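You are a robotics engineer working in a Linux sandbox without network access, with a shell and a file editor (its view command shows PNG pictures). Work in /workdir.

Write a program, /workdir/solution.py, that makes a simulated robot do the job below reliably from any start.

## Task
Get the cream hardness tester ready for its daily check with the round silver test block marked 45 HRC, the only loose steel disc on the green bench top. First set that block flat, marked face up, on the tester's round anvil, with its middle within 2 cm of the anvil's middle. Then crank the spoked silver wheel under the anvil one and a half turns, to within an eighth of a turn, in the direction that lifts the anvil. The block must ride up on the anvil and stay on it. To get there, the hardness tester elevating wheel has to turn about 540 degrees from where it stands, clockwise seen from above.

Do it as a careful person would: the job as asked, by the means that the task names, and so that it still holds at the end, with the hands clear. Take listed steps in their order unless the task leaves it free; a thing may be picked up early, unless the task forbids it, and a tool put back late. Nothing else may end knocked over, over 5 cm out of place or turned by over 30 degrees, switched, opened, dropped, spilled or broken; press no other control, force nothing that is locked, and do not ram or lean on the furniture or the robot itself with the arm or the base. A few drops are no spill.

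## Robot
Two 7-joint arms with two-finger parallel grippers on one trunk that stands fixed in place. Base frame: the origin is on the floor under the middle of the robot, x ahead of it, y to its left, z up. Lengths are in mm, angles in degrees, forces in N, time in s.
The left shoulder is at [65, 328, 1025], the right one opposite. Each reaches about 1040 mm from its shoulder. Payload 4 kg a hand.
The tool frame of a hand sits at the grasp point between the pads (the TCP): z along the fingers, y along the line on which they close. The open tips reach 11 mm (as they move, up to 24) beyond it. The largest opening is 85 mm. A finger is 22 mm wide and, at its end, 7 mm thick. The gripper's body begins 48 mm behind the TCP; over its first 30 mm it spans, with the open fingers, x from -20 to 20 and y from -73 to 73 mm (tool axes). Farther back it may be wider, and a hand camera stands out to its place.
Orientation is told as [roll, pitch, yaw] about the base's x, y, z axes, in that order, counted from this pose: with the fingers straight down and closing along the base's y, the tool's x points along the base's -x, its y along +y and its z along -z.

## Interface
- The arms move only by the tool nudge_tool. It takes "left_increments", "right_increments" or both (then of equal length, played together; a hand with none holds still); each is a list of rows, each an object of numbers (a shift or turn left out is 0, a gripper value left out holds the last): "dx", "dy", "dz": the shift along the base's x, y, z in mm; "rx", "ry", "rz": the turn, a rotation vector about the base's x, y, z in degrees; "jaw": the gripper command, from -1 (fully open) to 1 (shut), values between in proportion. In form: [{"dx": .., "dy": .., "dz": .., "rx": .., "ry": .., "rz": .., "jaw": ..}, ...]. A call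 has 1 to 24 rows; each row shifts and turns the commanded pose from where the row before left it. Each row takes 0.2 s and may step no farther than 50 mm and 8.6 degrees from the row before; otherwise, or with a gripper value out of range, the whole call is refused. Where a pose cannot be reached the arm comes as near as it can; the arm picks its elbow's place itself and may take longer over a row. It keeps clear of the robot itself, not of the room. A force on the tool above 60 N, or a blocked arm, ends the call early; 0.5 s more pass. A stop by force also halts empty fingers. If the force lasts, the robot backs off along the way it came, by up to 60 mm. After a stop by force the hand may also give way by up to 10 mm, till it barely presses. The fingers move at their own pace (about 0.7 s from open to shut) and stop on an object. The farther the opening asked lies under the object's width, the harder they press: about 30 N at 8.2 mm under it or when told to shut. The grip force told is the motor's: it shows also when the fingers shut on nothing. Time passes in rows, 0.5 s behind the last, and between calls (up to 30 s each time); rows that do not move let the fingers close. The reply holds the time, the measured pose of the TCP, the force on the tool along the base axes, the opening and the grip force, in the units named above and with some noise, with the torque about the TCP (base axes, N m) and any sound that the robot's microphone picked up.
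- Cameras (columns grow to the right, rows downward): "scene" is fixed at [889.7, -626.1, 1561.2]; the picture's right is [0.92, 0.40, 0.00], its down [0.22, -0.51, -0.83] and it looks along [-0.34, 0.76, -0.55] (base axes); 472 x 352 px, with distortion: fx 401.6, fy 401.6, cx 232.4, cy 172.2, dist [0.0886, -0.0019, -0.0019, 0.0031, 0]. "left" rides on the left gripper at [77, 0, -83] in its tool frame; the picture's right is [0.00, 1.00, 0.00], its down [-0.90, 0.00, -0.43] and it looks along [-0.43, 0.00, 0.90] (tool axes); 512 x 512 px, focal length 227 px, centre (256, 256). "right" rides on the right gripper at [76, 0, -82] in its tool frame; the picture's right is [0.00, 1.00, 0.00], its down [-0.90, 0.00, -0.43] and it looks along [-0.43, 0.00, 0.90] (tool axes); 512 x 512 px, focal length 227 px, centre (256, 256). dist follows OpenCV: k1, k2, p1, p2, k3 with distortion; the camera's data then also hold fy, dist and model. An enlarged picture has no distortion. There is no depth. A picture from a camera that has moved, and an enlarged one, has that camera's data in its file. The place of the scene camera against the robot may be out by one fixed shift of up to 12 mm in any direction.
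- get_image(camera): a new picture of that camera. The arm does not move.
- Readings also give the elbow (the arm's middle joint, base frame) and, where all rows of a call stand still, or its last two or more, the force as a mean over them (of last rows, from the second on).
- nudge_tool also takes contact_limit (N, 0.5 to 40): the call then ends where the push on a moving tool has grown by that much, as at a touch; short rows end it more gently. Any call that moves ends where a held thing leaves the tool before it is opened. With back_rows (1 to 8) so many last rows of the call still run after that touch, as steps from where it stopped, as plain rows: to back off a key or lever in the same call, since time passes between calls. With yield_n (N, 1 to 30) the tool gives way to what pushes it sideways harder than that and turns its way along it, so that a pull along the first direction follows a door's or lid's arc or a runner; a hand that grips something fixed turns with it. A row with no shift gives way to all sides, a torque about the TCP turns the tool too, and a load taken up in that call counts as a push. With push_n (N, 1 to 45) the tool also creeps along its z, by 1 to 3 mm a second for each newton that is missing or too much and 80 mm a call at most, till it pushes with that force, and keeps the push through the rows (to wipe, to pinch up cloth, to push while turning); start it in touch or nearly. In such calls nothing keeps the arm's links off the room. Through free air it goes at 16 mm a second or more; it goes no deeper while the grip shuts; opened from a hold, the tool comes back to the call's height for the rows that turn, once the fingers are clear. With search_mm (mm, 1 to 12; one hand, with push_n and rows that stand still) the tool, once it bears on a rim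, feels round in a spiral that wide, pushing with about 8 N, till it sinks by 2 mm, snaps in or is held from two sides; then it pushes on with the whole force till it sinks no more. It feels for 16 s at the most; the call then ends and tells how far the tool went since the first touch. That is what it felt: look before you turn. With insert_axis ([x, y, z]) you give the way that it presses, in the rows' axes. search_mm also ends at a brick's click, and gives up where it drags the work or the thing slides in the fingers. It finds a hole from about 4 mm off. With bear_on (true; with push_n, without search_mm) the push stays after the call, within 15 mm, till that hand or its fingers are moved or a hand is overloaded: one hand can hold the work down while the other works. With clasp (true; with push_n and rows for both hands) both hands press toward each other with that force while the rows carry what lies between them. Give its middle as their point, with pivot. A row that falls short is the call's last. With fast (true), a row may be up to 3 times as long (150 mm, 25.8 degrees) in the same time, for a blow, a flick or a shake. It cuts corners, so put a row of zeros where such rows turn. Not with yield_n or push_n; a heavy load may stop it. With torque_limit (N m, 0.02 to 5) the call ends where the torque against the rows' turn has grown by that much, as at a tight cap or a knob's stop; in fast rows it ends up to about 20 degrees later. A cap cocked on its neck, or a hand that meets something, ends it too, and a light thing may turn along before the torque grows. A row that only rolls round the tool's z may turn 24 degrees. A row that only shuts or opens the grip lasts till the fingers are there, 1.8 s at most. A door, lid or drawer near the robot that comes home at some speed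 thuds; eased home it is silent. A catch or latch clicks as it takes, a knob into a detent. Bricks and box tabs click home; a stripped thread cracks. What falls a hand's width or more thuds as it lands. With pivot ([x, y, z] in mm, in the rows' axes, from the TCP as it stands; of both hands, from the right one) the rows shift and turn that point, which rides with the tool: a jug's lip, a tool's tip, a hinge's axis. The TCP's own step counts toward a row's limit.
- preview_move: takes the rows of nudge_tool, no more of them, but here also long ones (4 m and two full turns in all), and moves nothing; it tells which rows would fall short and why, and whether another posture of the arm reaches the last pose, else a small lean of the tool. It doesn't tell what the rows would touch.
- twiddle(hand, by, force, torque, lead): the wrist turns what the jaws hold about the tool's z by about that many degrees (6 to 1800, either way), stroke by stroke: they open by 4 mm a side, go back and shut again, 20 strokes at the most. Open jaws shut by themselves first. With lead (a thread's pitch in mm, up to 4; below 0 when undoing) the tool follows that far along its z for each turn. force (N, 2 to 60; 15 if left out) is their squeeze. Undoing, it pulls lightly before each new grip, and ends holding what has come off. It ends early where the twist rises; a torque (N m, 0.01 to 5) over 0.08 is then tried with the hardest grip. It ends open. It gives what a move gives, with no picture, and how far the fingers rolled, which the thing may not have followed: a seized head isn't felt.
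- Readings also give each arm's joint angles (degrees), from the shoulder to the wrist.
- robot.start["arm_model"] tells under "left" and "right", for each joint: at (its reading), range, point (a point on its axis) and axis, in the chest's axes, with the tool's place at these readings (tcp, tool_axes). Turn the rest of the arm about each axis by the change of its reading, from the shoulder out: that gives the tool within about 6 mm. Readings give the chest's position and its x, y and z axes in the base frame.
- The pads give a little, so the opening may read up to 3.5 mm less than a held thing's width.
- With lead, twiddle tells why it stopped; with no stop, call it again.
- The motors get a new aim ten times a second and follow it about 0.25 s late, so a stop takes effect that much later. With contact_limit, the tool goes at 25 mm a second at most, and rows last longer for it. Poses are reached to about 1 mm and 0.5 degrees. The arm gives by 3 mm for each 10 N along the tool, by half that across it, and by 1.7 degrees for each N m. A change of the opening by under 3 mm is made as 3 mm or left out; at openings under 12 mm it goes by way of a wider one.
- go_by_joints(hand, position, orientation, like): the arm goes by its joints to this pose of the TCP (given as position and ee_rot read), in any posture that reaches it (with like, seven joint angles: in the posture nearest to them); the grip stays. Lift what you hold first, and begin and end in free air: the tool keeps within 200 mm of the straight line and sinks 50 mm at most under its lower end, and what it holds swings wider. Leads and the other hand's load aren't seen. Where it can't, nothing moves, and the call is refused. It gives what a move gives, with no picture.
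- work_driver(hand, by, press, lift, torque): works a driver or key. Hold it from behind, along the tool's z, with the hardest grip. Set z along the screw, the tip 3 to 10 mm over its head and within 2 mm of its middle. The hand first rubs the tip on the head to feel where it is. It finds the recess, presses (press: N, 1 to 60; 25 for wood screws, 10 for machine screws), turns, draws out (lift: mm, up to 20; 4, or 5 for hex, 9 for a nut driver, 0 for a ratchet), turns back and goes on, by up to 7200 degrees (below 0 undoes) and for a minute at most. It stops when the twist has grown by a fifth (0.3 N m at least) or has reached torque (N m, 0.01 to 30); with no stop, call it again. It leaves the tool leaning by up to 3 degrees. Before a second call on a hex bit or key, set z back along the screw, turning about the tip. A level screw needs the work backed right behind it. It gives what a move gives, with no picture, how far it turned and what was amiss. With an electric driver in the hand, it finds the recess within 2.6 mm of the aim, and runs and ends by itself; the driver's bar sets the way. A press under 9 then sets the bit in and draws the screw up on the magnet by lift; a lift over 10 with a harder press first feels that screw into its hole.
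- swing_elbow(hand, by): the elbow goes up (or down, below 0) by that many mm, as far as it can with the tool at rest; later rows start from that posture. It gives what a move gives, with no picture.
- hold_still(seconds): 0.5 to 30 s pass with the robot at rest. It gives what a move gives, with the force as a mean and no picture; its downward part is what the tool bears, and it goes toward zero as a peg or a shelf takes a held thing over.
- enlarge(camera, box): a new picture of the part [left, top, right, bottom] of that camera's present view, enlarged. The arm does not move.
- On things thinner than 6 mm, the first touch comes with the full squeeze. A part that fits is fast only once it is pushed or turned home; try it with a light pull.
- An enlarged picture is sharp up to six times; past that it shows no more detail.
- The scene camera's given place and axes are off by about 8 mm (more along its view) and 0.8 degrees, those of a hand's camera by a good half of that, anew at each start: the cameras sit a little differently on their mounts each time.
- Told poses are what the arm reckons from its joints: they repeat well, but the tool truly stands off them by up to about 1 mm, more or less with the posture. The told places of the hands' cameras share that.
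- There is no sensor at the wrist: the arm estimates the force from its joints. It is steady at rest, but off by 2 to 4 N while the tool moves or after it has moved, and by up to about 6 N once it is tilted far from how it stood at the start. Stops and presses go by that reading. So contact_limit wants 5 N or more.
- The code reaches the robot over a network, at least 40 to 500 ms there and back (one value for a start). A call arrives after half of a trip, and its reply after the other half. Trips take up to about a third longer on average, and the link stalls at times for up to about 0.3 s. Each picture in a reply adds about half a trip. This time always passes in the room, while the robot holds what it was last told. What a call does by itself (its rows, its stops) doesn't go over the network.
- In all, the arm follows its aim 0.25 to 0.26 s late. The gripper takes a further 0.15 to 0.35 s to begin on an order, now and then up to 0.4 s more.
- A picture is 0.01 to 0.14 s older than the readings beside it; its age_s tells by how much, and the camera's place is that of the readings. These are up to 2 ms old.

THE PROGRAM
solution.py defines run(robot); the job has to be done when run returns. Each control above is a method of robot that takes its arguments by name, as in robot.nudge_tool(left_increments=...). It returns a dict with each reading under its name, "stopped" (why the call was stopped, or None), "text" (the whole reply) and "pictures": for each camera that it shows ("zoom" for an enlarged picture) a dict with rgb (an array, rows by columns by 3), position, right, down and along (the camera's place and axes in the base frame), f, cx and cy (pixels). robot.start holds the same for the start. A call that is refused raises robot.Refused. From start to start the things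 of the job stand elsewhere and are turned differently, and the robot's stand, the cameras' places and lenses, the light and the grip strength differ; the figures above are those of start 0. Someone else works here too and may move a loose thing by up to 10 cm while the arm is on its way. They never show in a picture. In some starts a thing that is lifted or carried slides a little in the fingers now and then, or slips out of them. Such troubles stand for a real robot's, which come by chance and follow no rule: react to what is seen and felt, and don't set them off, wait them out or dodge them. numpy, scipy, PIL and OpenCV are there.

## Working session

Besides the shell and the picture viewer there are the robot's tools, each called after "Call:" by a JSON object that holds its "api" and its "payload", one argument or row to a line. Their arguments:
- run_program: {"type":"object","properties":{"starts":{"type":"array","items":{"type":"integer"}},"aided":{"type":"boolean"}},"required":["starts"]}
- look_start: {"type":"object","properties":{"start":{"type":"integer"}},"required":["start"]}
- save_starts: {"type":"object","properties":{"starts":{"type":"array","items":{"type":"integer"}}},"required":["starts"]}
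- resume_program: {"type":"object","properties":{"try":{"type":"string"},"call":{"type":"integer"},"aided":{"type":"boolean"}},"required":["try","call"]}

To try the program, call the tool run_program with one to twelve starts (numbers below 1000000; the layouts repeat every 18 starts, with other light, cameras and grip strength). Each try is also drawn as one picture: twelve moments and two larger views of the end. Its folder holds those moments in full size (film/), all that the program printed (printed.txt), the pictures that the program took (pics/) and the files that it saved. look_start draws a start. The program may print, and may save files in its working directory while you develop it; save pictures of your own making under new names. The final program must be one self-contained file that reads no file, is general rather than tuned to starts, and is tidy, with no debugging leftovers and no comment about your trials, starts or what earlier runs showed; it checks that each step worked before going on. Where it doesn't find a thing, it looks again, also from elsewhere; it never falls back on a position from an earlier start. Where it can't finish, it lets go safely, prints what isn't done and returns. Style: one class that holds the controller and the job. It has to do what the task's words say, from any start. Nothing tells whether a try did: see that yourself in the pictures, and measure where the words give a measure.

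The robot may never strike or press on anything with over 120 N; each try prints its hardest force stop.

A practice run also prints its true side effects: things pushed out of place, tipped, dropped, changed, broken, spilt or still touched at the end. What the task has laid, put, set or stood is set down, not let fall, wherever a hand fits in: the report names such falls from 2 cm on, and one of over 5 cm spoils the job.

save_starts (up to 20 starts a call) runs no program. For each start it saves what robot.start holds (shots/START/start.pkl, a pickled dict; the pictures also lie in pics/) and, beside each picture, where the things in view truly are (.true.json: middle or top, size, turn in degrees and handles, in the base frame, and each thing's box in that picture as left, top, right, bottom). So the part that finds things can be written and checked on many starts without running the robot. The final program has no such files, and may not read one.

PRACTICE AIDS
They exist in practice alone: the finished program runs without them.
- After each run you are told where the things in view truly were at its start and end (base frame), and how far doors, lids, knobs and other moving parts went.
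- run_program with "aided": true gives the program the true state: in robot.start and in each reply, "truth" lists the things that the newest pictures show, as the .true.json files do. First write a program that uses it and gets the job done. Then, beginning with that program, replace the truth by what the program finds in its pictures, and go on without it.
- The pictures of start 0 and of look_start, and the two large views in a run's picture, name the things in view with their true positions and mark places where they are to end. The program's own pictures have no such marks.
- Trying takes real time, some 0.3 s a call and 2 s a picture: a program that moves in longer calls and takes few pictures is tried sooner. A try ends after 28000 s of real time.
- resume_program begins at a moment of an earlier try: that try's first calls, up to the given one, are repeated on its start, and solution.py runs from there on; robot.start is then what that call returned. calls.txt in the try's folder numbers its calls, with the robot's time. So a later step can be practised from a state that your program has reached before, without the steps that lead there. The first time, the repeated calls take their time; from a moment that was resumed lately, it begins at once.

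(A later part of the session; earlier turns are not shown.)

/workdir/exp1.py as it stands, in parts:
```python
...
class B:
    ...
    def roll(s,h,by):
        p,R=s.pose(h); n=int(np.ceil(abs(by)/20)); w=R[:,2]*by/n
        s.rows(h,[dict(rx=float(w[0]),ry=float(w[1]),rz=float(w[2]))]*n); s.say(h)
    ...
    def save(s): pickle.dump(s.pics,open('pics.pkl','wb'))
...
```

Call:
{"api": "run_program", "payload": {
  "starts": [3,4,5],
  "aided": true
}}

```text
start 3: the program ran to its end; ended at 266 s after 167 calls; force stops 0; side effects: none; picture: runs/008_start3/film.png
truly, at the start (base frame, mm): test block middle [744.0, -118.0, 868.0], turned 137.0 degrees; hardness tester anvil top [880.0, 150.0, 1110.0], turned -90.0 degrees; hardness tester elevating wheel middle [875.0, 150.0, 991.0], turned to -0.0 degrees (shut 0.0, open 720.0)
truly, at the end (base frame, mm): test block middle [687.0, -2.0, 868.0], turned 78.0 degrees; hardness tester anvil top [880.0, 150.0, 1110.0], turned -90.0 degrees; hardness tester elevating wheel middle [875.0, 150.0, 991.0], turned to -0.0 degrees (shut 0.0, open 720.0); testing bench blocks drawer middle [744.0, 70.0, 667.0], slid to 0.0 (shut 0.0, open 360.0); test block middle [669.0, -85.0, 649.0], turned -96.0 degrees; hardness tester anvil middle [880.0, 150.0, 1076.0], slid to -0.0 (shut 0.0, open 14.0); hardness tester indenter middle [880.0, 150.0, 1199.0], slid to -0.0 (shut 0.0, open 4.0); ground die middle [870.0, -320.0, 868.0], turned -90.0 degrees; testing bench anvils drawer middle [744.0, 70.0, 508.0], slid to 0.0 (shut 0.0, open 360.0)
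truly, parts that move: hardness tester elevating wheel turns from 0 (shut) to 720 (open) degrees: -0 at the start, -0 to -0 on the way, -0 at the end; hardness tester anvil slides from 0 (shut) to 14 (open) mm: -0 at the start, -0 to -0 on the way, -0 at the end; hardness tester indenter slides from 0 (shut) to 4 (open) mm: -0 at the start, -0 to -0 on the way, -0 at the end; testing bench blocks drawer slides from 0 (shut) to 360 (open) mm: 0 at the start, 0 to 0 on the way, 0 at the end; testing bench anvils drawer slides from 0 (shut) to 360 (open) mm: 0 at the start, 0 to 0 on the way, 0 at the end; hardness tester load lever turns from 0 (shut) to 70 (open) degrees: -0 at the start, -0 to -0 on the way, -0 at the end

start 4: the program ran to its end; ended at 333 s after 184 calls; force stops 0; side effects: none; picture: runs/008_start4/film.png
truly, at the start (base frame, mm): test block middle [747.0, -170.0, 868.0], turned 42.0 degrees; hardness tester anvil top [880.0, 50.0, 1110.0], turned -90.0 degrees; hardness tester elevating wheel middle [874.0, 50.0, 991.0], turned to -0.0 degrees (shut 0.0, open 720.0)
truly, at the end (base frame, mm): test block middle [687.0, -2.0, 868.0], turned 4.0 degrees; hardness tester anvil top [880.0, 50.0, 1110.0], turned -90.0 degrees; hardness tester elevating wheel middle [874.0, 50.0, 991.0], turned to -0.0 degrees (shut 0.0, open 720.0); hardness tester anvil middle [880.0, 50.0, 1076.0], slid to -0.0 (shut 0.0, open 14.0); testing bench blocks drawer middle [744.0, -30.0, 667.0], slid to 0.0 (shut 0.0, open 360.0); test block middle [669.0, -185.0, 649.0], turned -96.0 degrees; hardness tester indenter middle [880.0, 50.0, 1199.0], slid to -0.0 (shut 0.0, open 4.0); test block middle [671.0, -276.0, 649.0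], turned -89.0 degrees; testing bench anvils drawer middle [744.0, -30.0, 508.0], slid to 0.0 (shut 0.0, open 360.0)
truly, parts that move: hardness tester elevating wheel turns from 0 (shut) to 720 (open) degrees: -0 at the start, -0 to -0 on the way, -0 at the end; hardness tester anvil slides from 0 (shut) to 14 (open) mm: -0 at the start, -0 to -0 on the way, -0 at the end; hardness tester indenter slides from 0 (shut) to 4 (open) mm: -0 at the start, -0 to -0 on the way, -0 at the end; testing bench blocks drawer slides from 0 (shut) to 360 (open) mm: 0 at the start, 0 to 0 on the way, 0 at the end; testing bench anvils drawer slides from 0 (shut) to 360 (open) mm: 0 at the start, 0 to 0 on the way, 0 at the end

start 5: the program ran to its end; ended at 280 s after 165 calls; force stops 0; side effects: test block was let fall 3 cm into its place; picture: runs/008_start5/film.png
truly, at the start (base frame, mm): test block middle [734.0, -201.0, 868.0], turned 143.0 degrees; hardness tester anvil top [880.0, 100.0, 1110.0], turned -90.0 degrees; hardness tester elevating wheel middle [874.0, 100.0, 991.0], turned to -0.0 degrees (shut 0.0, open 720.0)
truly, at the end (base frame, mm): test block middle [693.0, -54.0, 868.0], turned 138.0 degrees; hardness tester anvil top [880.0, 100.0, 1110.0], turned -90.0 degrees; hardness tester elevating wheel middle [874.0, 100.0, 991.0], turned to -0.0 degrees (shut 0.0, open 720.0); hardness tester anvil middle [880.0, 100.0, 1076.0], slid to -0.0 (shut 0.0, open 14.0); ground die middle [870.0, -239.0, 868.0], turned -90.0 degrees; testing bench blocks drawer middle [744.0, 20.0, 667.0], slid to 0.0 (shut 0.0, open 360.0); hardness tester indenter middle [880.0, 100.0, 1199.0], slid to -0.0 (shut 0.0, open 4.0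)
truly, parts that move: hardness tester elevating wheel turns from 0 (shut) to 720 (open) degrees: -0 at the start, -0 to -0 on the way, -0 at the end; hardness tester anvil slides from 0 (shut) to 14 (open) mm: -0 at the start, -0 to -0 on the way, -0 at the end; hardness tester indenter slides from 0 (shut) to 4 (open) mm: -0 at the start, -0 to -0 on the way, -0 at the end; testing bench blocks drawer slides from 0 (shut) to 360 (open) mm: 0 at the start, 0 to 0 on the way, 0 at the end; testing bench anvils drawer slides from 0 (shut) to 360 (open) mm: 0 at the start, 0 to 0 on the way, 0 at the end; hardness tester load lever turns from 0 (shut) to 70 (open) degrees: -0 at the start, -0 to -0 on the way, -0 at the end
```

```bash
cd /workdir; for n in 3 4 5; do echo == $n; grep RES runs/008_start$n/log.txt; done
```

```text
== 3
RES flat LOST 4.1 [1,0,-2] [14,-1,-41] [13,-6,-38] 0
RES deep LOST 1.4 [-10,3,-36] 0
RES steep ok 11.2 [0,1,-5] [0,0,-5] [0,0,-5] [0,1,-6] [0,1,-6] [-1,1,-6] 0
RES t50 LOST 3.5 [0,0,-4] [-3,-28,-42] 0
RES shallow ok 12.6 [6,-2,-3] [7,-3,-3] [7,-2,-4] [7,-2,-3] [7,-2,-3] [6,-2,-3] 0
RES flat ok 14.1 [0,1,-4] [1,0,-4] [0,0,-4] [1,0,-4] [1,0,-3] [0,0,-4] 0
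RES deep LOST 1.4 [-6,3,-36] 0
RES steep ok 12.2 [0,0,-36] [0,0,-36] [0,0,-36] [1,0,-36] [1,0,-36] [1,0,-36] 0
RES t50 LOST 7.5 [0,0,-4] [0,1,-4] [-1,1,-4] [0,-2,-132] 0
RES shallow LOST 2.7 [7,-2,-4] [14,20,-38] 0
RES flat LOST 8.5 [1,1,-4] [0,0,-7] [1,0,-7] [1,0,-7] [43,22,-97] 0
RES deep ok 13.2 [-8,3,-3] [-8,3,-3] [-7,3,-4] [-7,4,-4] [-8,3,-4] [-8,3,-4] 0
RES steep ok 11.9 [2,0,-36] [2,-1,-36] [2,0,-36] [1,0,-36] [2,0,-36] [2,0,-36] 0
RES t50 LOST 9.2 [1,0,-5] [1,0,-5] [1,0,-5] [1,0,-4] [0,0,-5] [38,-17,-39] 0
RES shallow ok 12.3 [6,-1,-5] [6,-2,-4] [7,-2,-4] [6,-2,-5] [7,-2,-5] [6,-2,-4] 0
== 4
RES flat LOST 13.9 [0,-1,-4] [0,1,-4] [0,1,-4] [0,0,-5] [-1,0,-4] [0,0,-38] 0
RES deep ok 13.7 [-7,3,-4] [-8,3,-4] [-8,3,-3] [-8,3,-3] [-8,3,-3] [-8,3,-4] 0
RES steep LOST 8.5 [0,1,-4] [0,0,-4] [0,0,-4] [0,0,-4] [-10,22,-101] 0
RES t50 ok 13.6 [0,0,-4] [0,0,-4] [0,0,-3] [0,0,-4] [0,1,-4] [0,0,-4] 0
RES shallow LOST 11.0 [6,-2,-4] [6,-2,-4] [6,-2,-3] [7,-3,-4] [7,-2,-4] [9,-24,-46] 0
RES flat ok 13.4 [0,0,-4] [0,0,-4] [0,0,-4] [0,0,-5] [1,0,-4] [0,0,-4] 0
RES deep LOST 3.1 [-8,2,-4] [-13,10,-38] 0
RES steep ok 13.6 [-1,0,-4] [0,0,-4] [0,0,-5] [0,1,-5] [0,0,-4] [-1,1,-4] 0
RES t50 ok 13.5 [0,0,-5] [0,0,-5] [0,0,-4] [0,0,-4] [0,0,-5] [0,0,-5] 0
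RES shallow ok 13.3 [7,-3,-4] [7,-3,-4] [8,-3,-4] [7,-3,-4] [8,-2,-3] [8,-3,-4] 0
RES flat ok 13.2 [0,0,-4] [0,0,-4] [0,0,-4] [0,0,-6] [0,0,-6] [0,0,-6] 0
RES deep LOST 7.8 [-9,3,-4] [-8,3,-4] [-9,3,-5] [-9,3,-4] [-20,10,-126] 0
RES steep ok 14.2 [0,0,-5] [1,0,-4] [0,0,-5] [0,0,-5] [0,0,-5] [0,0,-4] 0
RES t50 LOST 5.7 [0,0,-4] [0,0,-4] [2,-18,-42] 0
RES shallow ok 16.3 [6,-3,-4] [7,-2,-5] [7,-3,-5] [7,-2,-4] [6,-2,-4] [7,-3,-5] 0
== 5
RES flat LOST 3.9 [1,1,-4] [19,-34,-38] 0
RES deep ok 14.6 [-8,3,-4] [-9,4,-4] [-8,3,-4] [-9,4,-4] [-9,3,-5] [-9,3,-5] 0
RES steep ok 12.6 [0,1,-4] [0,0,-4] [0,0,-4] [0,1,-4] [-1,1,-4] [0,1,-4] 0
RES t50 ok 12.6 [0,0,-4] [0,0,-4] [0,1,-5] [0,1,-4] [0,0,-4] [0,1,-4] 0
RES shallow LOST 4.1 [6,-1,-4] [7,-1,-4] [7,-58,-38] 0
RES flat LOST 5.1 [1,0,-4] [0,0,-4] [1,-36,-37] 0
RES deep LOST 11.0 [-7,3,-3] [-8,3,-4] [-8,4,-4] [-8,3,-4] [-8,4,-4] [17,-33,-38] 0
RES steep LOST 5.1 [1,1,-38] [1,0,-38] [1,0,-38] [-4,-8,-75] 0
RES t50 ok 13.9 [-1,1,-4] [0,1,-4] [0,1,-4] [0,1,-4] [0,1,-4] [0,1,-4] 0
RES shallow ok 14.2 [8,-3,-4] [7,-2,-4] [7,-3,-4] [7,-2,-4] [8,-2,-4] [8,-2,-4] 0
RES flat LOST 6.9 [1,0,-3] [1,0,-4] [1,0,-4] [0,-1,-132] 0
RES deep LOST 3.4 [-9,4,-3] [-8,11,-36] 0
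RES steep ok 13.5 [-1,1,-5] [-1,1,-4] [-1,1,-5] [0,1,-5] [-1,1,-4] [0,1,-5] 0
RES t50 LOST 4.0 [1,0,-4] [-3,-2,-39] [-4,-8,-42] 0
RES shallow LOST 2.6 [8,-2,-5] [12,-4,-38] 0
```

```bash
cd /workdir; cat > pdev.py <<'EOF'
import numpy as np, cv2, pickle, time
from scipy.spatial.transform import Rotation as Rot
from scipy.optimize import least_squares
from scipy.ndimage import map_coordinates
np.set_printoptions(precision=1,suppress=True,linewidth=200)
def load(n,run='006'): return pickle.load(open(f'/workdir/runs/{run}_start{n}/pics.pkl','rb'))
def tr(p,name):
    for t in p.get('truth') or []:
        if t['name']==name and (name!='test block' or t['centre'][2]>800): return t
def project(v,X):
    d=np.asarray(X,float)-v['position']
    z=np.maximum(d@v['along'],1.0); x=d@v['right']/z; y=d@v['down']/z
    if 'dist' in v:
        x,y=np.clip(x,-2,2),np.clip(y,-2,2)
        k1,k2,p1,p2,k3=v['dist']; r2=x*x+y*y; g=1+k1*r2+k2*r2**2+k3*r2**3
        x,y=x*g+2*p1*x*y+p2*(r2+2*x*x), y*g+p1*(r2+2*y*y)+2*p2*x*y
    return np.stack([v['cx']+v['f']*x-.5,v['cy']+v.get('fy',v['f'])*y-.5],-1)
def flat(v,img,xs,ys,z,border=cv2.BORDER_REPLICATE):
    X,Y=np.meshgrid(xs,ys,indexing='ij')
    uv=project(v,np.stack([X,Y,np.full_like(X,z)],-1)).astype(np.float32)
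    h,w=img.shape[:2]
    ok=(uv[...,0]>1)&(uv[...,0]<w-2)&(uv[...,1]>1)&(uv[...,1]<h-2)
    return cv2.remap(img,uv[...,0],uv[...,1],cv2.INTER_LINEAR,borderMode=border),ok
def logim(v):
    if 'log' not in v: v['log']=cv2.GaussianBlur(np.log(v['rgb'].astype(np.float32)+12),(0,0),0.7)
    return v['log']
def ring_map(v,xs,ys,z,radii):
    step=xs[1]-xs[0]
    img,ok=flat(v,logim(v),xs,ys,z)
    gx=cv2.Sobel(img,-1,0,1)/8; gy=cv2.Sobel(img,-1,1,0)/8
    c=(gx*gx-gy*gy).sum(-1); s=(2*gx*gy).sum(-1); w=ok/((gx*gx+gy*gy).sum(-1)+3*0.02**2)
    n=int(max(radii)/step)+3; a=np.arange(-n,n+1)*step; X,Y=np.meshgrid(a,a,indexing='ij'); r=np.hypot(X,Y)+1e-6
    k=sum(np.exp(-.5*((r-q)/step/0.8)**2) for q in radii); k/=k.sum()
    f=lambda a,k: cv2.filter2D(a.astype(np.float32),-1,k.astype(np.float32),borderType=cv2.BORDER_CONSTANT)
    return f(c*w,k*(X*X-Y*Y)/r**2)+f(s*w,k*2*X*Y/r**2)
if __name__=='__main__':
    xs=np.arange(500,1300,3.); ys=np.arange(-500,600,3.)
    for n in range(12):
        P=load(n); S=pickle.load(open(f'shots/{n}/start.pkl','rb')); V=[P[0],P[1],S['pictures']['scene']]
        t0=time.time(); M=[]; zs=np.arange(1000,1220,8.)
        for z in zs:
            M.append([cv2.dilate(ring_map(v,xs,ys,z,[61]),np.ones((3,3)))+cv2.dilate(ring_map(v,xs,ys,z-118,[91,110]),np.ones((3,3))) for v in V])
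        M=np.array(M); A=np.array(tr(P[0],'hardness tester anvil')['top'])
        out=[]
        for sel in [[0],[1],[2],[0,1],[0,1,2]]:
            m=M[:,sel].mean(1); k,i,j=np.unravel_index(m.argmax(),m.shape)
            m2=m.copy(); m2[:,max(0,i-30):i+30,max(0,j-30):j+30]=0
            out.append('%s %.2f/%.2f'%(np.array([xs[i],ys[j],zs[k]])-A,m.max(),m2.max()))
        print(n,*out,'%.1fs'%(time.time()-t0))
EOF
python3 pdev.py
```

```text
0 [-11.  -8.   2.] 1.18/0.78 [ 13.   4. -14.] 1.43/0.71 [  4. -11.  18.] 1.31/0.98 [ 4. -8. -6.] 1.30/0.48 [ 4. -5. -6.] 1.03/0.40 2.8s
1 [4. 1. 2.] 1.22/0.72 [ 1. -5.  2.] 1.35/0.80 [-8.  1. 10.] 1.41/0.71 [4. 1. 2.] 1.27/0.47 [-2.  4.  2.] 1.18/0.34 2.3s
2 [-2.  3. -6.] 1.23/0.81 [-5. -3. -6.] 1.39/0.77 [-11.  -6. -22.] 1.30/0.63 [-2.  3. -6.] 1.31/0.46 [-2. -3. -6.] 1.01/0.39 2.2s
3 [ 7. -2.  2.] 1.18/0.72 [ 1.  1. -6.] 1.37/0.83 [-8. -5. 18.] 1.45/0.98 [ 1. -8.  2.] 1.15/0.53 [ 1. -5.  2.] 0.98/0.47 2.2s
4 [ -8. -10.  -6.] 1.23/0.70 [  1. -19.   2.] 1.47/0.77 [ -2.   2. -22.] 1.53/1.01 [ 7. -7. -6.] 1.20/0.43 [  7. -13.  -6.] 1.19/0.46 2.2s
5 [ 7.  0. -6.] 1.27/0.72 [-2.  9. -6.] 1.45/0.64 [-14.  -6. -14.] 1.38/0.83 [-8.  0.  2.] 1.29/0.44 [-11.  -9.   2.] 1.06/0.42 2.3s
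6 [-1.  0. -6.] 1.12/0.67 [-1. -6. -6.] 1.43/0.79 [ 2. -9. 18.] 1.42/0.91 [-1.  0. -6.] 1.27/0.43 [ 5.  0. -6.] 1.05/0.42 2.2s
7 [-11.   0.   2.] 1.23/0.79 [-5. -9. 10.] 1.43/0.80 [-2. -9. -6.] 1.35/0.66 [4. 6. 2.] 1.18/0.51 [ 1. -3. -6.] 1.08/0.35 2.3s
8 [  7.  -6. -14.] 1.04/0.62 [-5. -9. 10.] 1.40/0.77 [ -8.  12. -14.] 1.44/0.79 [-2.  0.  2.] 0.94/0.45 [-8.  0.  2.] 1.07/0.47 2.2s
9 [ 26.   3. -14.] 1.19/0.68 [ -4. -12.   2.] 1.35/0.76 [-1.  0.  2.] 1.40/0.80 [ 8.  3. -6.] 1.23/0.44 [ 5.  9. -6.] 1.26/0.37 2.1s
10 [-5. -2.  2.] 1.27/0.74 [-11. -14.  10.] 1.34/0.83 [-11.  -2.  -6.] 1.50/0.95 [1. 1. 2.] 1.26/0.47 [-5. -5.  2.] 1.20/0.42 2.2s
11 [19.  3.  2.] 1.22/0.65 [  7.   0. -14.] 1.43/0.73 [1. 0. 2.] 1.33/0.61 [  7.   3. -14.] 1.03/0.48 [  7.  -3. -14.] 1.01/0.37 2.3s
```

```bash
cd /workdir; cat > pdev2.py <<'EOF'
from pdev import *
from PIL import Image
def circle(r,z,n=96):
    a=np.linspace(0,2*np.pi,n,endpoint=False); return np.stack([r*np.cos(a),r*np.sin(a),np.full(n,float(z))],-1)
def outline(v,c,profile,n):
    pts=np.concatenate([circle(r,z) for r,z in profile]); uv=project(v,pts+c)
    hull=cv2.convexHull(uv.astype(np.float32),returnPoints=False)[:,0]
    a,b=hull,np.roll(hull,-1); d=uv[b]-uv[a]; ln=np.linalg.norm(d,axis=1); end=np.cumsum(ln)
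    s=(np.arange(n)+.5)/n*end[-1]; k=np.searchsorted(end,s); t=((end[k]-s)/ln[k])[:,None]
    return pts[a[k]]*t+pts[b[k]]*(1-t), d[k][:,::-1]*[1,-1]/ln[k][:,None]
def sides(v,c,r,z0,z1,n):
    d=v['position'][:2]-c[:2]; a=np.arctan2(d[1],d[0]); h=np.arccos(min(1,r/np.linalg.norm(d))); P=[];N=[]
    for q in (a-h,a+h):
        p=np.stack([np.full(n,r*np.cos(q)),np.full(n,r*np.sin(q)),np.linspace(z0,z1,n)],-1); u=project(v,p+c); t=u[-1]-u[0]; t/=np.linalg.norm(t)
        nn=np.array([t[1],-t[0]]); nn*=np.sign(nn@(u[0]-project(v,c+[0,0,z0])))
        P.append(p); N.append(np.tile(nn,(n,1)))
    return np.concatenate(P),np.concatenate(N)
def grads(v):
    if 'g' not in v:
        im=cv2.GaussianBlur(np.log(v['rgb'].astype(np.float32)+12),(0,0),1.2)
        gx=cv2.Sobel(im,-1,1,0)/8; gy=cv2.Sobel(im,-1,0,1)/8
        v['g']=np.stack([(gx*gx).mean(-1),(gx*gy).mean(-1),(gy*gy).mean(-1)],-1)
    return v['g']
def strength(v,uv,N):
    g=grads(v); h,w=g.shape[:2]; i=np.rint(uv).astype(int)
    ok=(i[...,0]>=0)&(i[...,0]<w)&(i[...,1]>=0)&(i[...,1]<h)
    t=g[np.clip(i[...,1],0,h-1),np.clip(i[...,0],0,w-1)]
    tot=t[...,0]+t[...,2]; across=t[...,0]*N[...,0]**2+2*t[...,1]*N[...,0]*N[...,1]+t[...,2]*N[...,1]**2
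    return ok*np.maximum(across-3*(tot-across),0)/(tot+0.012**2)
def tester(v,c):
    parts=[outline(v,c,ANVIL,70),outline(v,c,RIM,100),sides(v,c,17.5,-30,-85,8),sides(v,c,6,65,110,8),sides(v,c,22.5,122,160,6)]
    return np.concatenate([p for p,_ in parts]),np.concatenate([n for _,n in parts]),np.concatenate([[i]*len(p) for i,(p,_) in enumerate(parts)])
def search(v,c,P,N,span,step):
    a=[np.arange(-s,s+1e-6,step) for s in np.broadcast_to(span,3)]; C=c+np.stack(np.meshgrid(*a),-1).reshape(-1,3)
    sc=strength(v,project(v,C[:,None]+P),N).mean(1); return C[sc.argmax()],sc.max()
def edges(v,c,P,N,reach):
    uv=project(v,P+c); px=v['f']/np.linalg.norm(c-v['position']); s=np.arange(-reach*px,reach*px+.01,.25)
    T=N[:,::-1]*[1,-1]; at=uv[:,None,None]+s[None,:,None,None]*N[:,None,None]+np.arange(-2,3)[None,None,:,None]*T[:,None,None]
    g=grads(v); t=np.stack([map_coordinates(g[...,k],[at[...,1],at[...,0]],order=1).mean(-1) for k in range(3)],-1)
    e=np.sqrt(np.maximum(0,t[...,0]*N[:,:1]**2+2*t[...,1]*N[:,:1]*N[:,1:]+t[...,2]*N[:,1:]**2))
    k=e.argmax(1); ok=(k>0)&(k<len(s)-1)&(e.max(1)>0.008)
    return uv+s[k][:,None]*N,ok
def shifted(v,x):
    A=np.column_stack([v['right'],v['down'],v['along']]); B=A@Rot.from_rotvec(x[3:6],degrees=True).as_matrix()
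    return dict(v,position=v['position']+A@x[:3],right=B[:,0],down=B[:,1],along=B[:,2])
ANVIL=[(60.5,0),(62.5,-2),(62.5,-17),(60.5,-19)]
RIM=[(105,-109.3),(110,-118),(105,-126.7)]
def bundle(V,c0,show=None):
    obs=[];loc=[]
    for v in V:
        P,N,_=tester(v,c0); c,s=search(v,c0,P,N,18,2); P,N,lab=tester(v,c); c,s=search(v,c,P,N,2,.5); loc.append((c,s))
        U,ok=edges(v,c,P,N,2.5); obs.append((v,P[ok],N[ok],U[ok],lab[ok],np.linalg.norm(c-v['position'])/v['f']))
    def res(x): return np.concatenate([((project(shifted(v,x[3:]),P+x[:3])-U)*N).sum(1)*k for v,P,N,U,_,k in obs])
    r=least_squares(lambda x: np.r_[res(x),x[3:6]/3*1.0,x[6:]/.3*1.0],np.r_[c0,np.zeros(6)],loss='soft_l1',f_scale=.5)
    e=res(r.x); lab=np.concatenate([o[4] for o in obs])
    if show:
        ims=[]
        for v,P,N,U,_,k in obs:
            im=cv2.resize(v['rgb'],None,fx=1,fy=1).copy()
            for u in project(shifted(v,r.x[3:]),P+r.x[:3]): cv2.circle(im,tuple(np.rint(u).astype(int)),1,(255,0,0),-1)
            ims.append(cv2.resize(im,(512,512)))
        Image.fromarray(np.hstack(ims)).save(show)
    return r.x,loc,[np.median(e[lab==i]) for i in range(5)],np.median(np.abs(e))
if __name__=='__main__':
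    np.set_printoptions(precision=2)
    for n in range(12):
        P=load(n); A=np.array(tr(P[0],'hardness tester anvil')['top']); V=[p for p in P if p['tag']=='cal']; t0=time.time()
        x,loc,med,mad=bundle(V,A+[7,-8,6],'view/m.png' if n==5 else None)
        print(n,'err',x[:3]-A,'cam',x[3:6],x[6:],'sc',np.array([s for _,s in loc]),'bias',np.array(med),'%.2f %.1fs'%(mad,time.time()-t0))
EOF
python3 pdev2.py
```

```text
0 err [ 0.34 -1.36  0.76] cam [-6.03  3.58 -1.36] [0.53 0.08 0.31] sc [0.62 0.52 0.64] bias [ 0.03  0.11 -0.02  0.71  0.87] 0.59 0.4s
1 err [-0.24 -1.64  0.06] cam [1.04 2.35 5.43] [-0.01  0.    0.26] sc [0.68 0.53 0.68] bias [-0.    0.19 -0.1   0.56  0.77] 0.54 0.3s
2 err [-0.69  1.25 -0.66] cam [ 4.02 -1.85 -3.94] [ 0.19 -0.01  0.31] sc [0.68 0.46 0.66] bias [ 0.03 -0.04 -0.17  0.85  0.71] 0.61 0.3s
3 err [ 2.47 -1.63  0.43] cam [0.65 4.55 3.25] [ 0.2  -0.06 -0.02] sc [0.67 0.54 0.69] bias [ 0.05  0.17 -0.07  0.57  0.96] 0.57 0.3s
4 err [-0.81 -0.6  -0.46] cam [-7.86 -2.24  3.33] [ 0.54 -0.18  0.16] sc [0.62 0.55 0.68] bias [ 0.09  0.09 -0.13  0.7   0.84] 0.63 0.3s
5 err [-1.18  0.16 -0.44] cam [ 0.19  5.71 -5.53] [ 0.33  0.23 -0.08] sc [0.62 0.59 0.67] bias [ 0.1   0.22 -0.03  0.62  0.88] 0.58 0.6s
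6 err [0.19 0.84 0.87] cam [-2.07  1.27 -1.55] [0.72 0.48 0.16] sc [0.62 0.51 0.65] bias [ 0.09 -0.01 -0.14  0.92  0.51] 0.69 0.3s
7 err [1.91 0.47 1.28] cam [ 0.63 -3.85  3.37] [ 0.22 -0.02 -0.09] sc [0.68 0.55 0.7 ] bias [0.1  0.17 0.07 0.75 0.89] 0.50 0.3s
8 err [-0.01 -1.59  0.32] cam [-3.53 -4.54 -1.74] [ 0.56 -0.08  0.44] sc [0.54 0.48 0.56] bias [-0.14  0.14 -0.17  0.5   0.52] 0.53 0.3s
9 err [ 0.05 -0.09  0.96] cam [ 7.38  2.31 -5.53] [ 0.22  0.02 -0.13] sc [0.67 0.58 0.68] bias [ 0.1   0.13 -0.    1.    1.23] 0.58 0.3s
10 err [ 0.87 -2.31  0.54] cam [0.42 1.06 4.33] [ 0.37 -0.08  0.03] sc [0.68 0.53 0.71] bias [ 0.14 -0.08 -0.04  1.13  1.26] 0.67 0.3s
11 err [ 1.14  1.9  -0.34] cam [3.72 7.45 6.51] [-0.04 -0.15  0.1 ] sc [0.68 0.54 0.68] bias [ 0.04  0.09 -0.03  0.8   0.84] 0.52 0.3s
```

View /workdir/view/m.png

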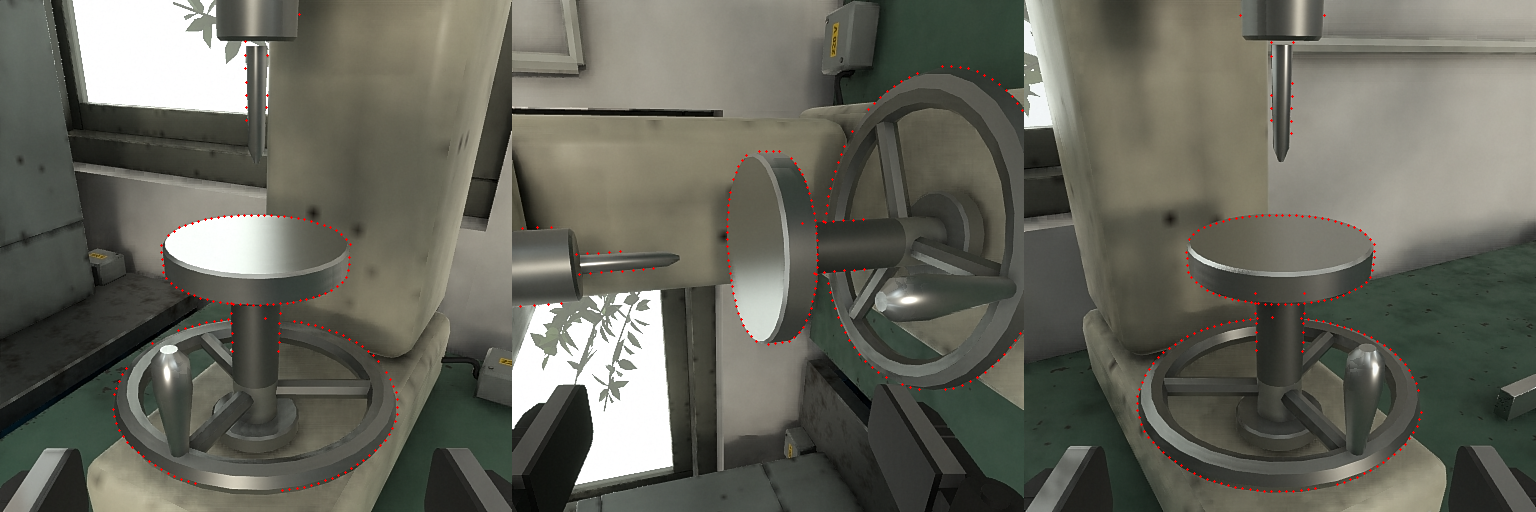

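```bash
cd /workdir; cat > pfit.py <<'EOF'
import pdev2
from pdev2 import *
np.set_printoptions(precision=2)
D=[]
for n in range(12):
    P=load(n); A=np.array(tr(P[0],'hardness tester anvil')['top']); V=[p for p in P if p['tag']=='cal']
    x,*_=bundle(V,A); D.append([A,V,x[3:]])
def model(q):
    ra,ch,th,R,m,zr,rp,ri,rh=q
    return [(ra-ch,0),(ra,-ch),(ra,-th+ch),(ra-ch,-th)],[(R+m*np.cos(a),zr+m*np.sin(a)) for a in np.radians(ANG)],rp,ri,rh
def pts(v,c,q):
    a,r,rp,ri,rh=model(q)
    parts=[outline(v,c,a,70),outline(v,c,r,100),sides(v,c,rp,-30,-85,8),sides(v,c,ri,65,110,8),sides(v,c,rh,122,160,6)]
    return np.concatenate([p for p,_ in parts]),np.concatenate([n for _,n in parts])
for ANG in ([60,0,-60],[90,30,-30,-90],[90,45,0,-45,-90],[67.5,22.5,-22.5,-67.5]):
    q=np.array([62.5,2,19,100,10,-118,17.5,5.3,21.7]); X=[np.r_[0,0,0,d[2]] for d in D]
    for it in range(3):
        obs=[]
        for (A,V,_),x in zip(D,X):
            o=[]
            for v in V:
                w=shifted(v,x[3:]); grads(v); w['g']=v['g']; c=A+x[:3]; P,N=pts(w,c,q); U,ok=edges(w,c,P,N,2.5)
                J=[((project(w,pts(w,c,q+np.eye(9)[k]*.2)[0]+c)-project(w,P+c))*N).sum(1)/.2 for k in range(9)]
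                Jx=[((project(shifted(v,x[3:]+np.eye(9)[k][3:]*.01),P+c+np.eye(9)[k][:3]*.01)-project(w,P+c))*N).sum(1)/.01 for k in range(9)]
                k=np.linalg.norm(c-v['position'])/v['f']
                o.append((((project(w,P+c)-U)*N).sum(1)[ok]*k,np.array(J).T[ok]*k,np.array(Jx).T[ok]*k))
            obs.append([np.concatenate(z) for z in zip(*o)])
        rows=[];rhs=[];isobs=[]
        for i,(e,J,Jx) in enumerate(obs):
            M=np.zeros((len(e)+9,9+9*12)); M[:len(e),:9]=J; M[:len(e),9+9*i:18+9*i]=Jx
            W=np.array([3,3,3,.25,.25,.25,2,2,2]); M[len(e):,9+9*i:18+9*i]=np.diag(W); rows.append(M); rhs.append(np.r_[e,W*X[i]]); isobs+= [1]*len(e)+[0]*9
        M=np.vstack(rows); r=np.concatenate(rhs); isobs=np.array(isobs,bool); w=np.ones(len(r))
        for _ in range(10):
            d=np.linalg.lstsq(M*w[:,None],-r*w,rcond=None)[0]; e=r+M@d; w=np.where(isobs,1/np.sqrt(1+(e/.5)**2),1)
        q=q+d[:9]; X=[x+d[9+9*i:18+9*i] for i,x in enumerate(X)]
    print(ANG,q,'mad %.3f'%np.median(np.abs(e[isobs])),'cam mean',np.mean(X,0)[3:],'sd',np.std(X,0))
EOF
python3 pfit.py; python3 -c "
from PIL import Image
a=Image.open('/workdir/runs/006_start2/pics/007_zoom.png').crop((80,220,460,512)).resize((1140,876),Image.LANCZOS); a.save('/workdir/view/m.png')"
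```

```text
[60, 0, -60] [  61.79    1.11   18.88   98.45   11.66 -120.49   17.64    5.02   21.84] mad 0.352 cam mean [ 0.18 -0.15 -0.91 -0.05 -0.05  0.12] sd [0.59 0.92 0.45 3.79 3.59 3.7  0.26 0.27 0.23]
[90, 30, -30, -90] [  61.59    1.22   18.98   93.05   15.48 -119.55   17.57    5.02   21.78] mad 0.330 cam mean [ 0.68 -0.12  0.32 -0.01 -0.12  0.08] sd [0.55 0.94 0.44 3.83 3.6  3.74 0.27 0.27 0.24]
[90, 45, 0, -45, -90] [  61.61    1.24   19.     98.02   11.49 -119.63   17.58    5.05   21.8 ] mad 0.323 cam mean [ 0.67 -0.1   0.23 -0.01 -0.12  0.08] sd [0.61 0.96 0.47 3.77 3.57 3.74 0.27 0.27 0.24]
[67.5, 22.5, -22.5, -67.5] [  61.77    1.1    18.93   95.32   13.71 -120.76   17.63    5.     21.83] mad 0.396 cam mean [ 0.54 -0.01 -0.82 -0.03 -0.13  0.12] sd [0.52 0.89 0.42 3.77 3.65 3.78 0.25 0.3  0.24]
```

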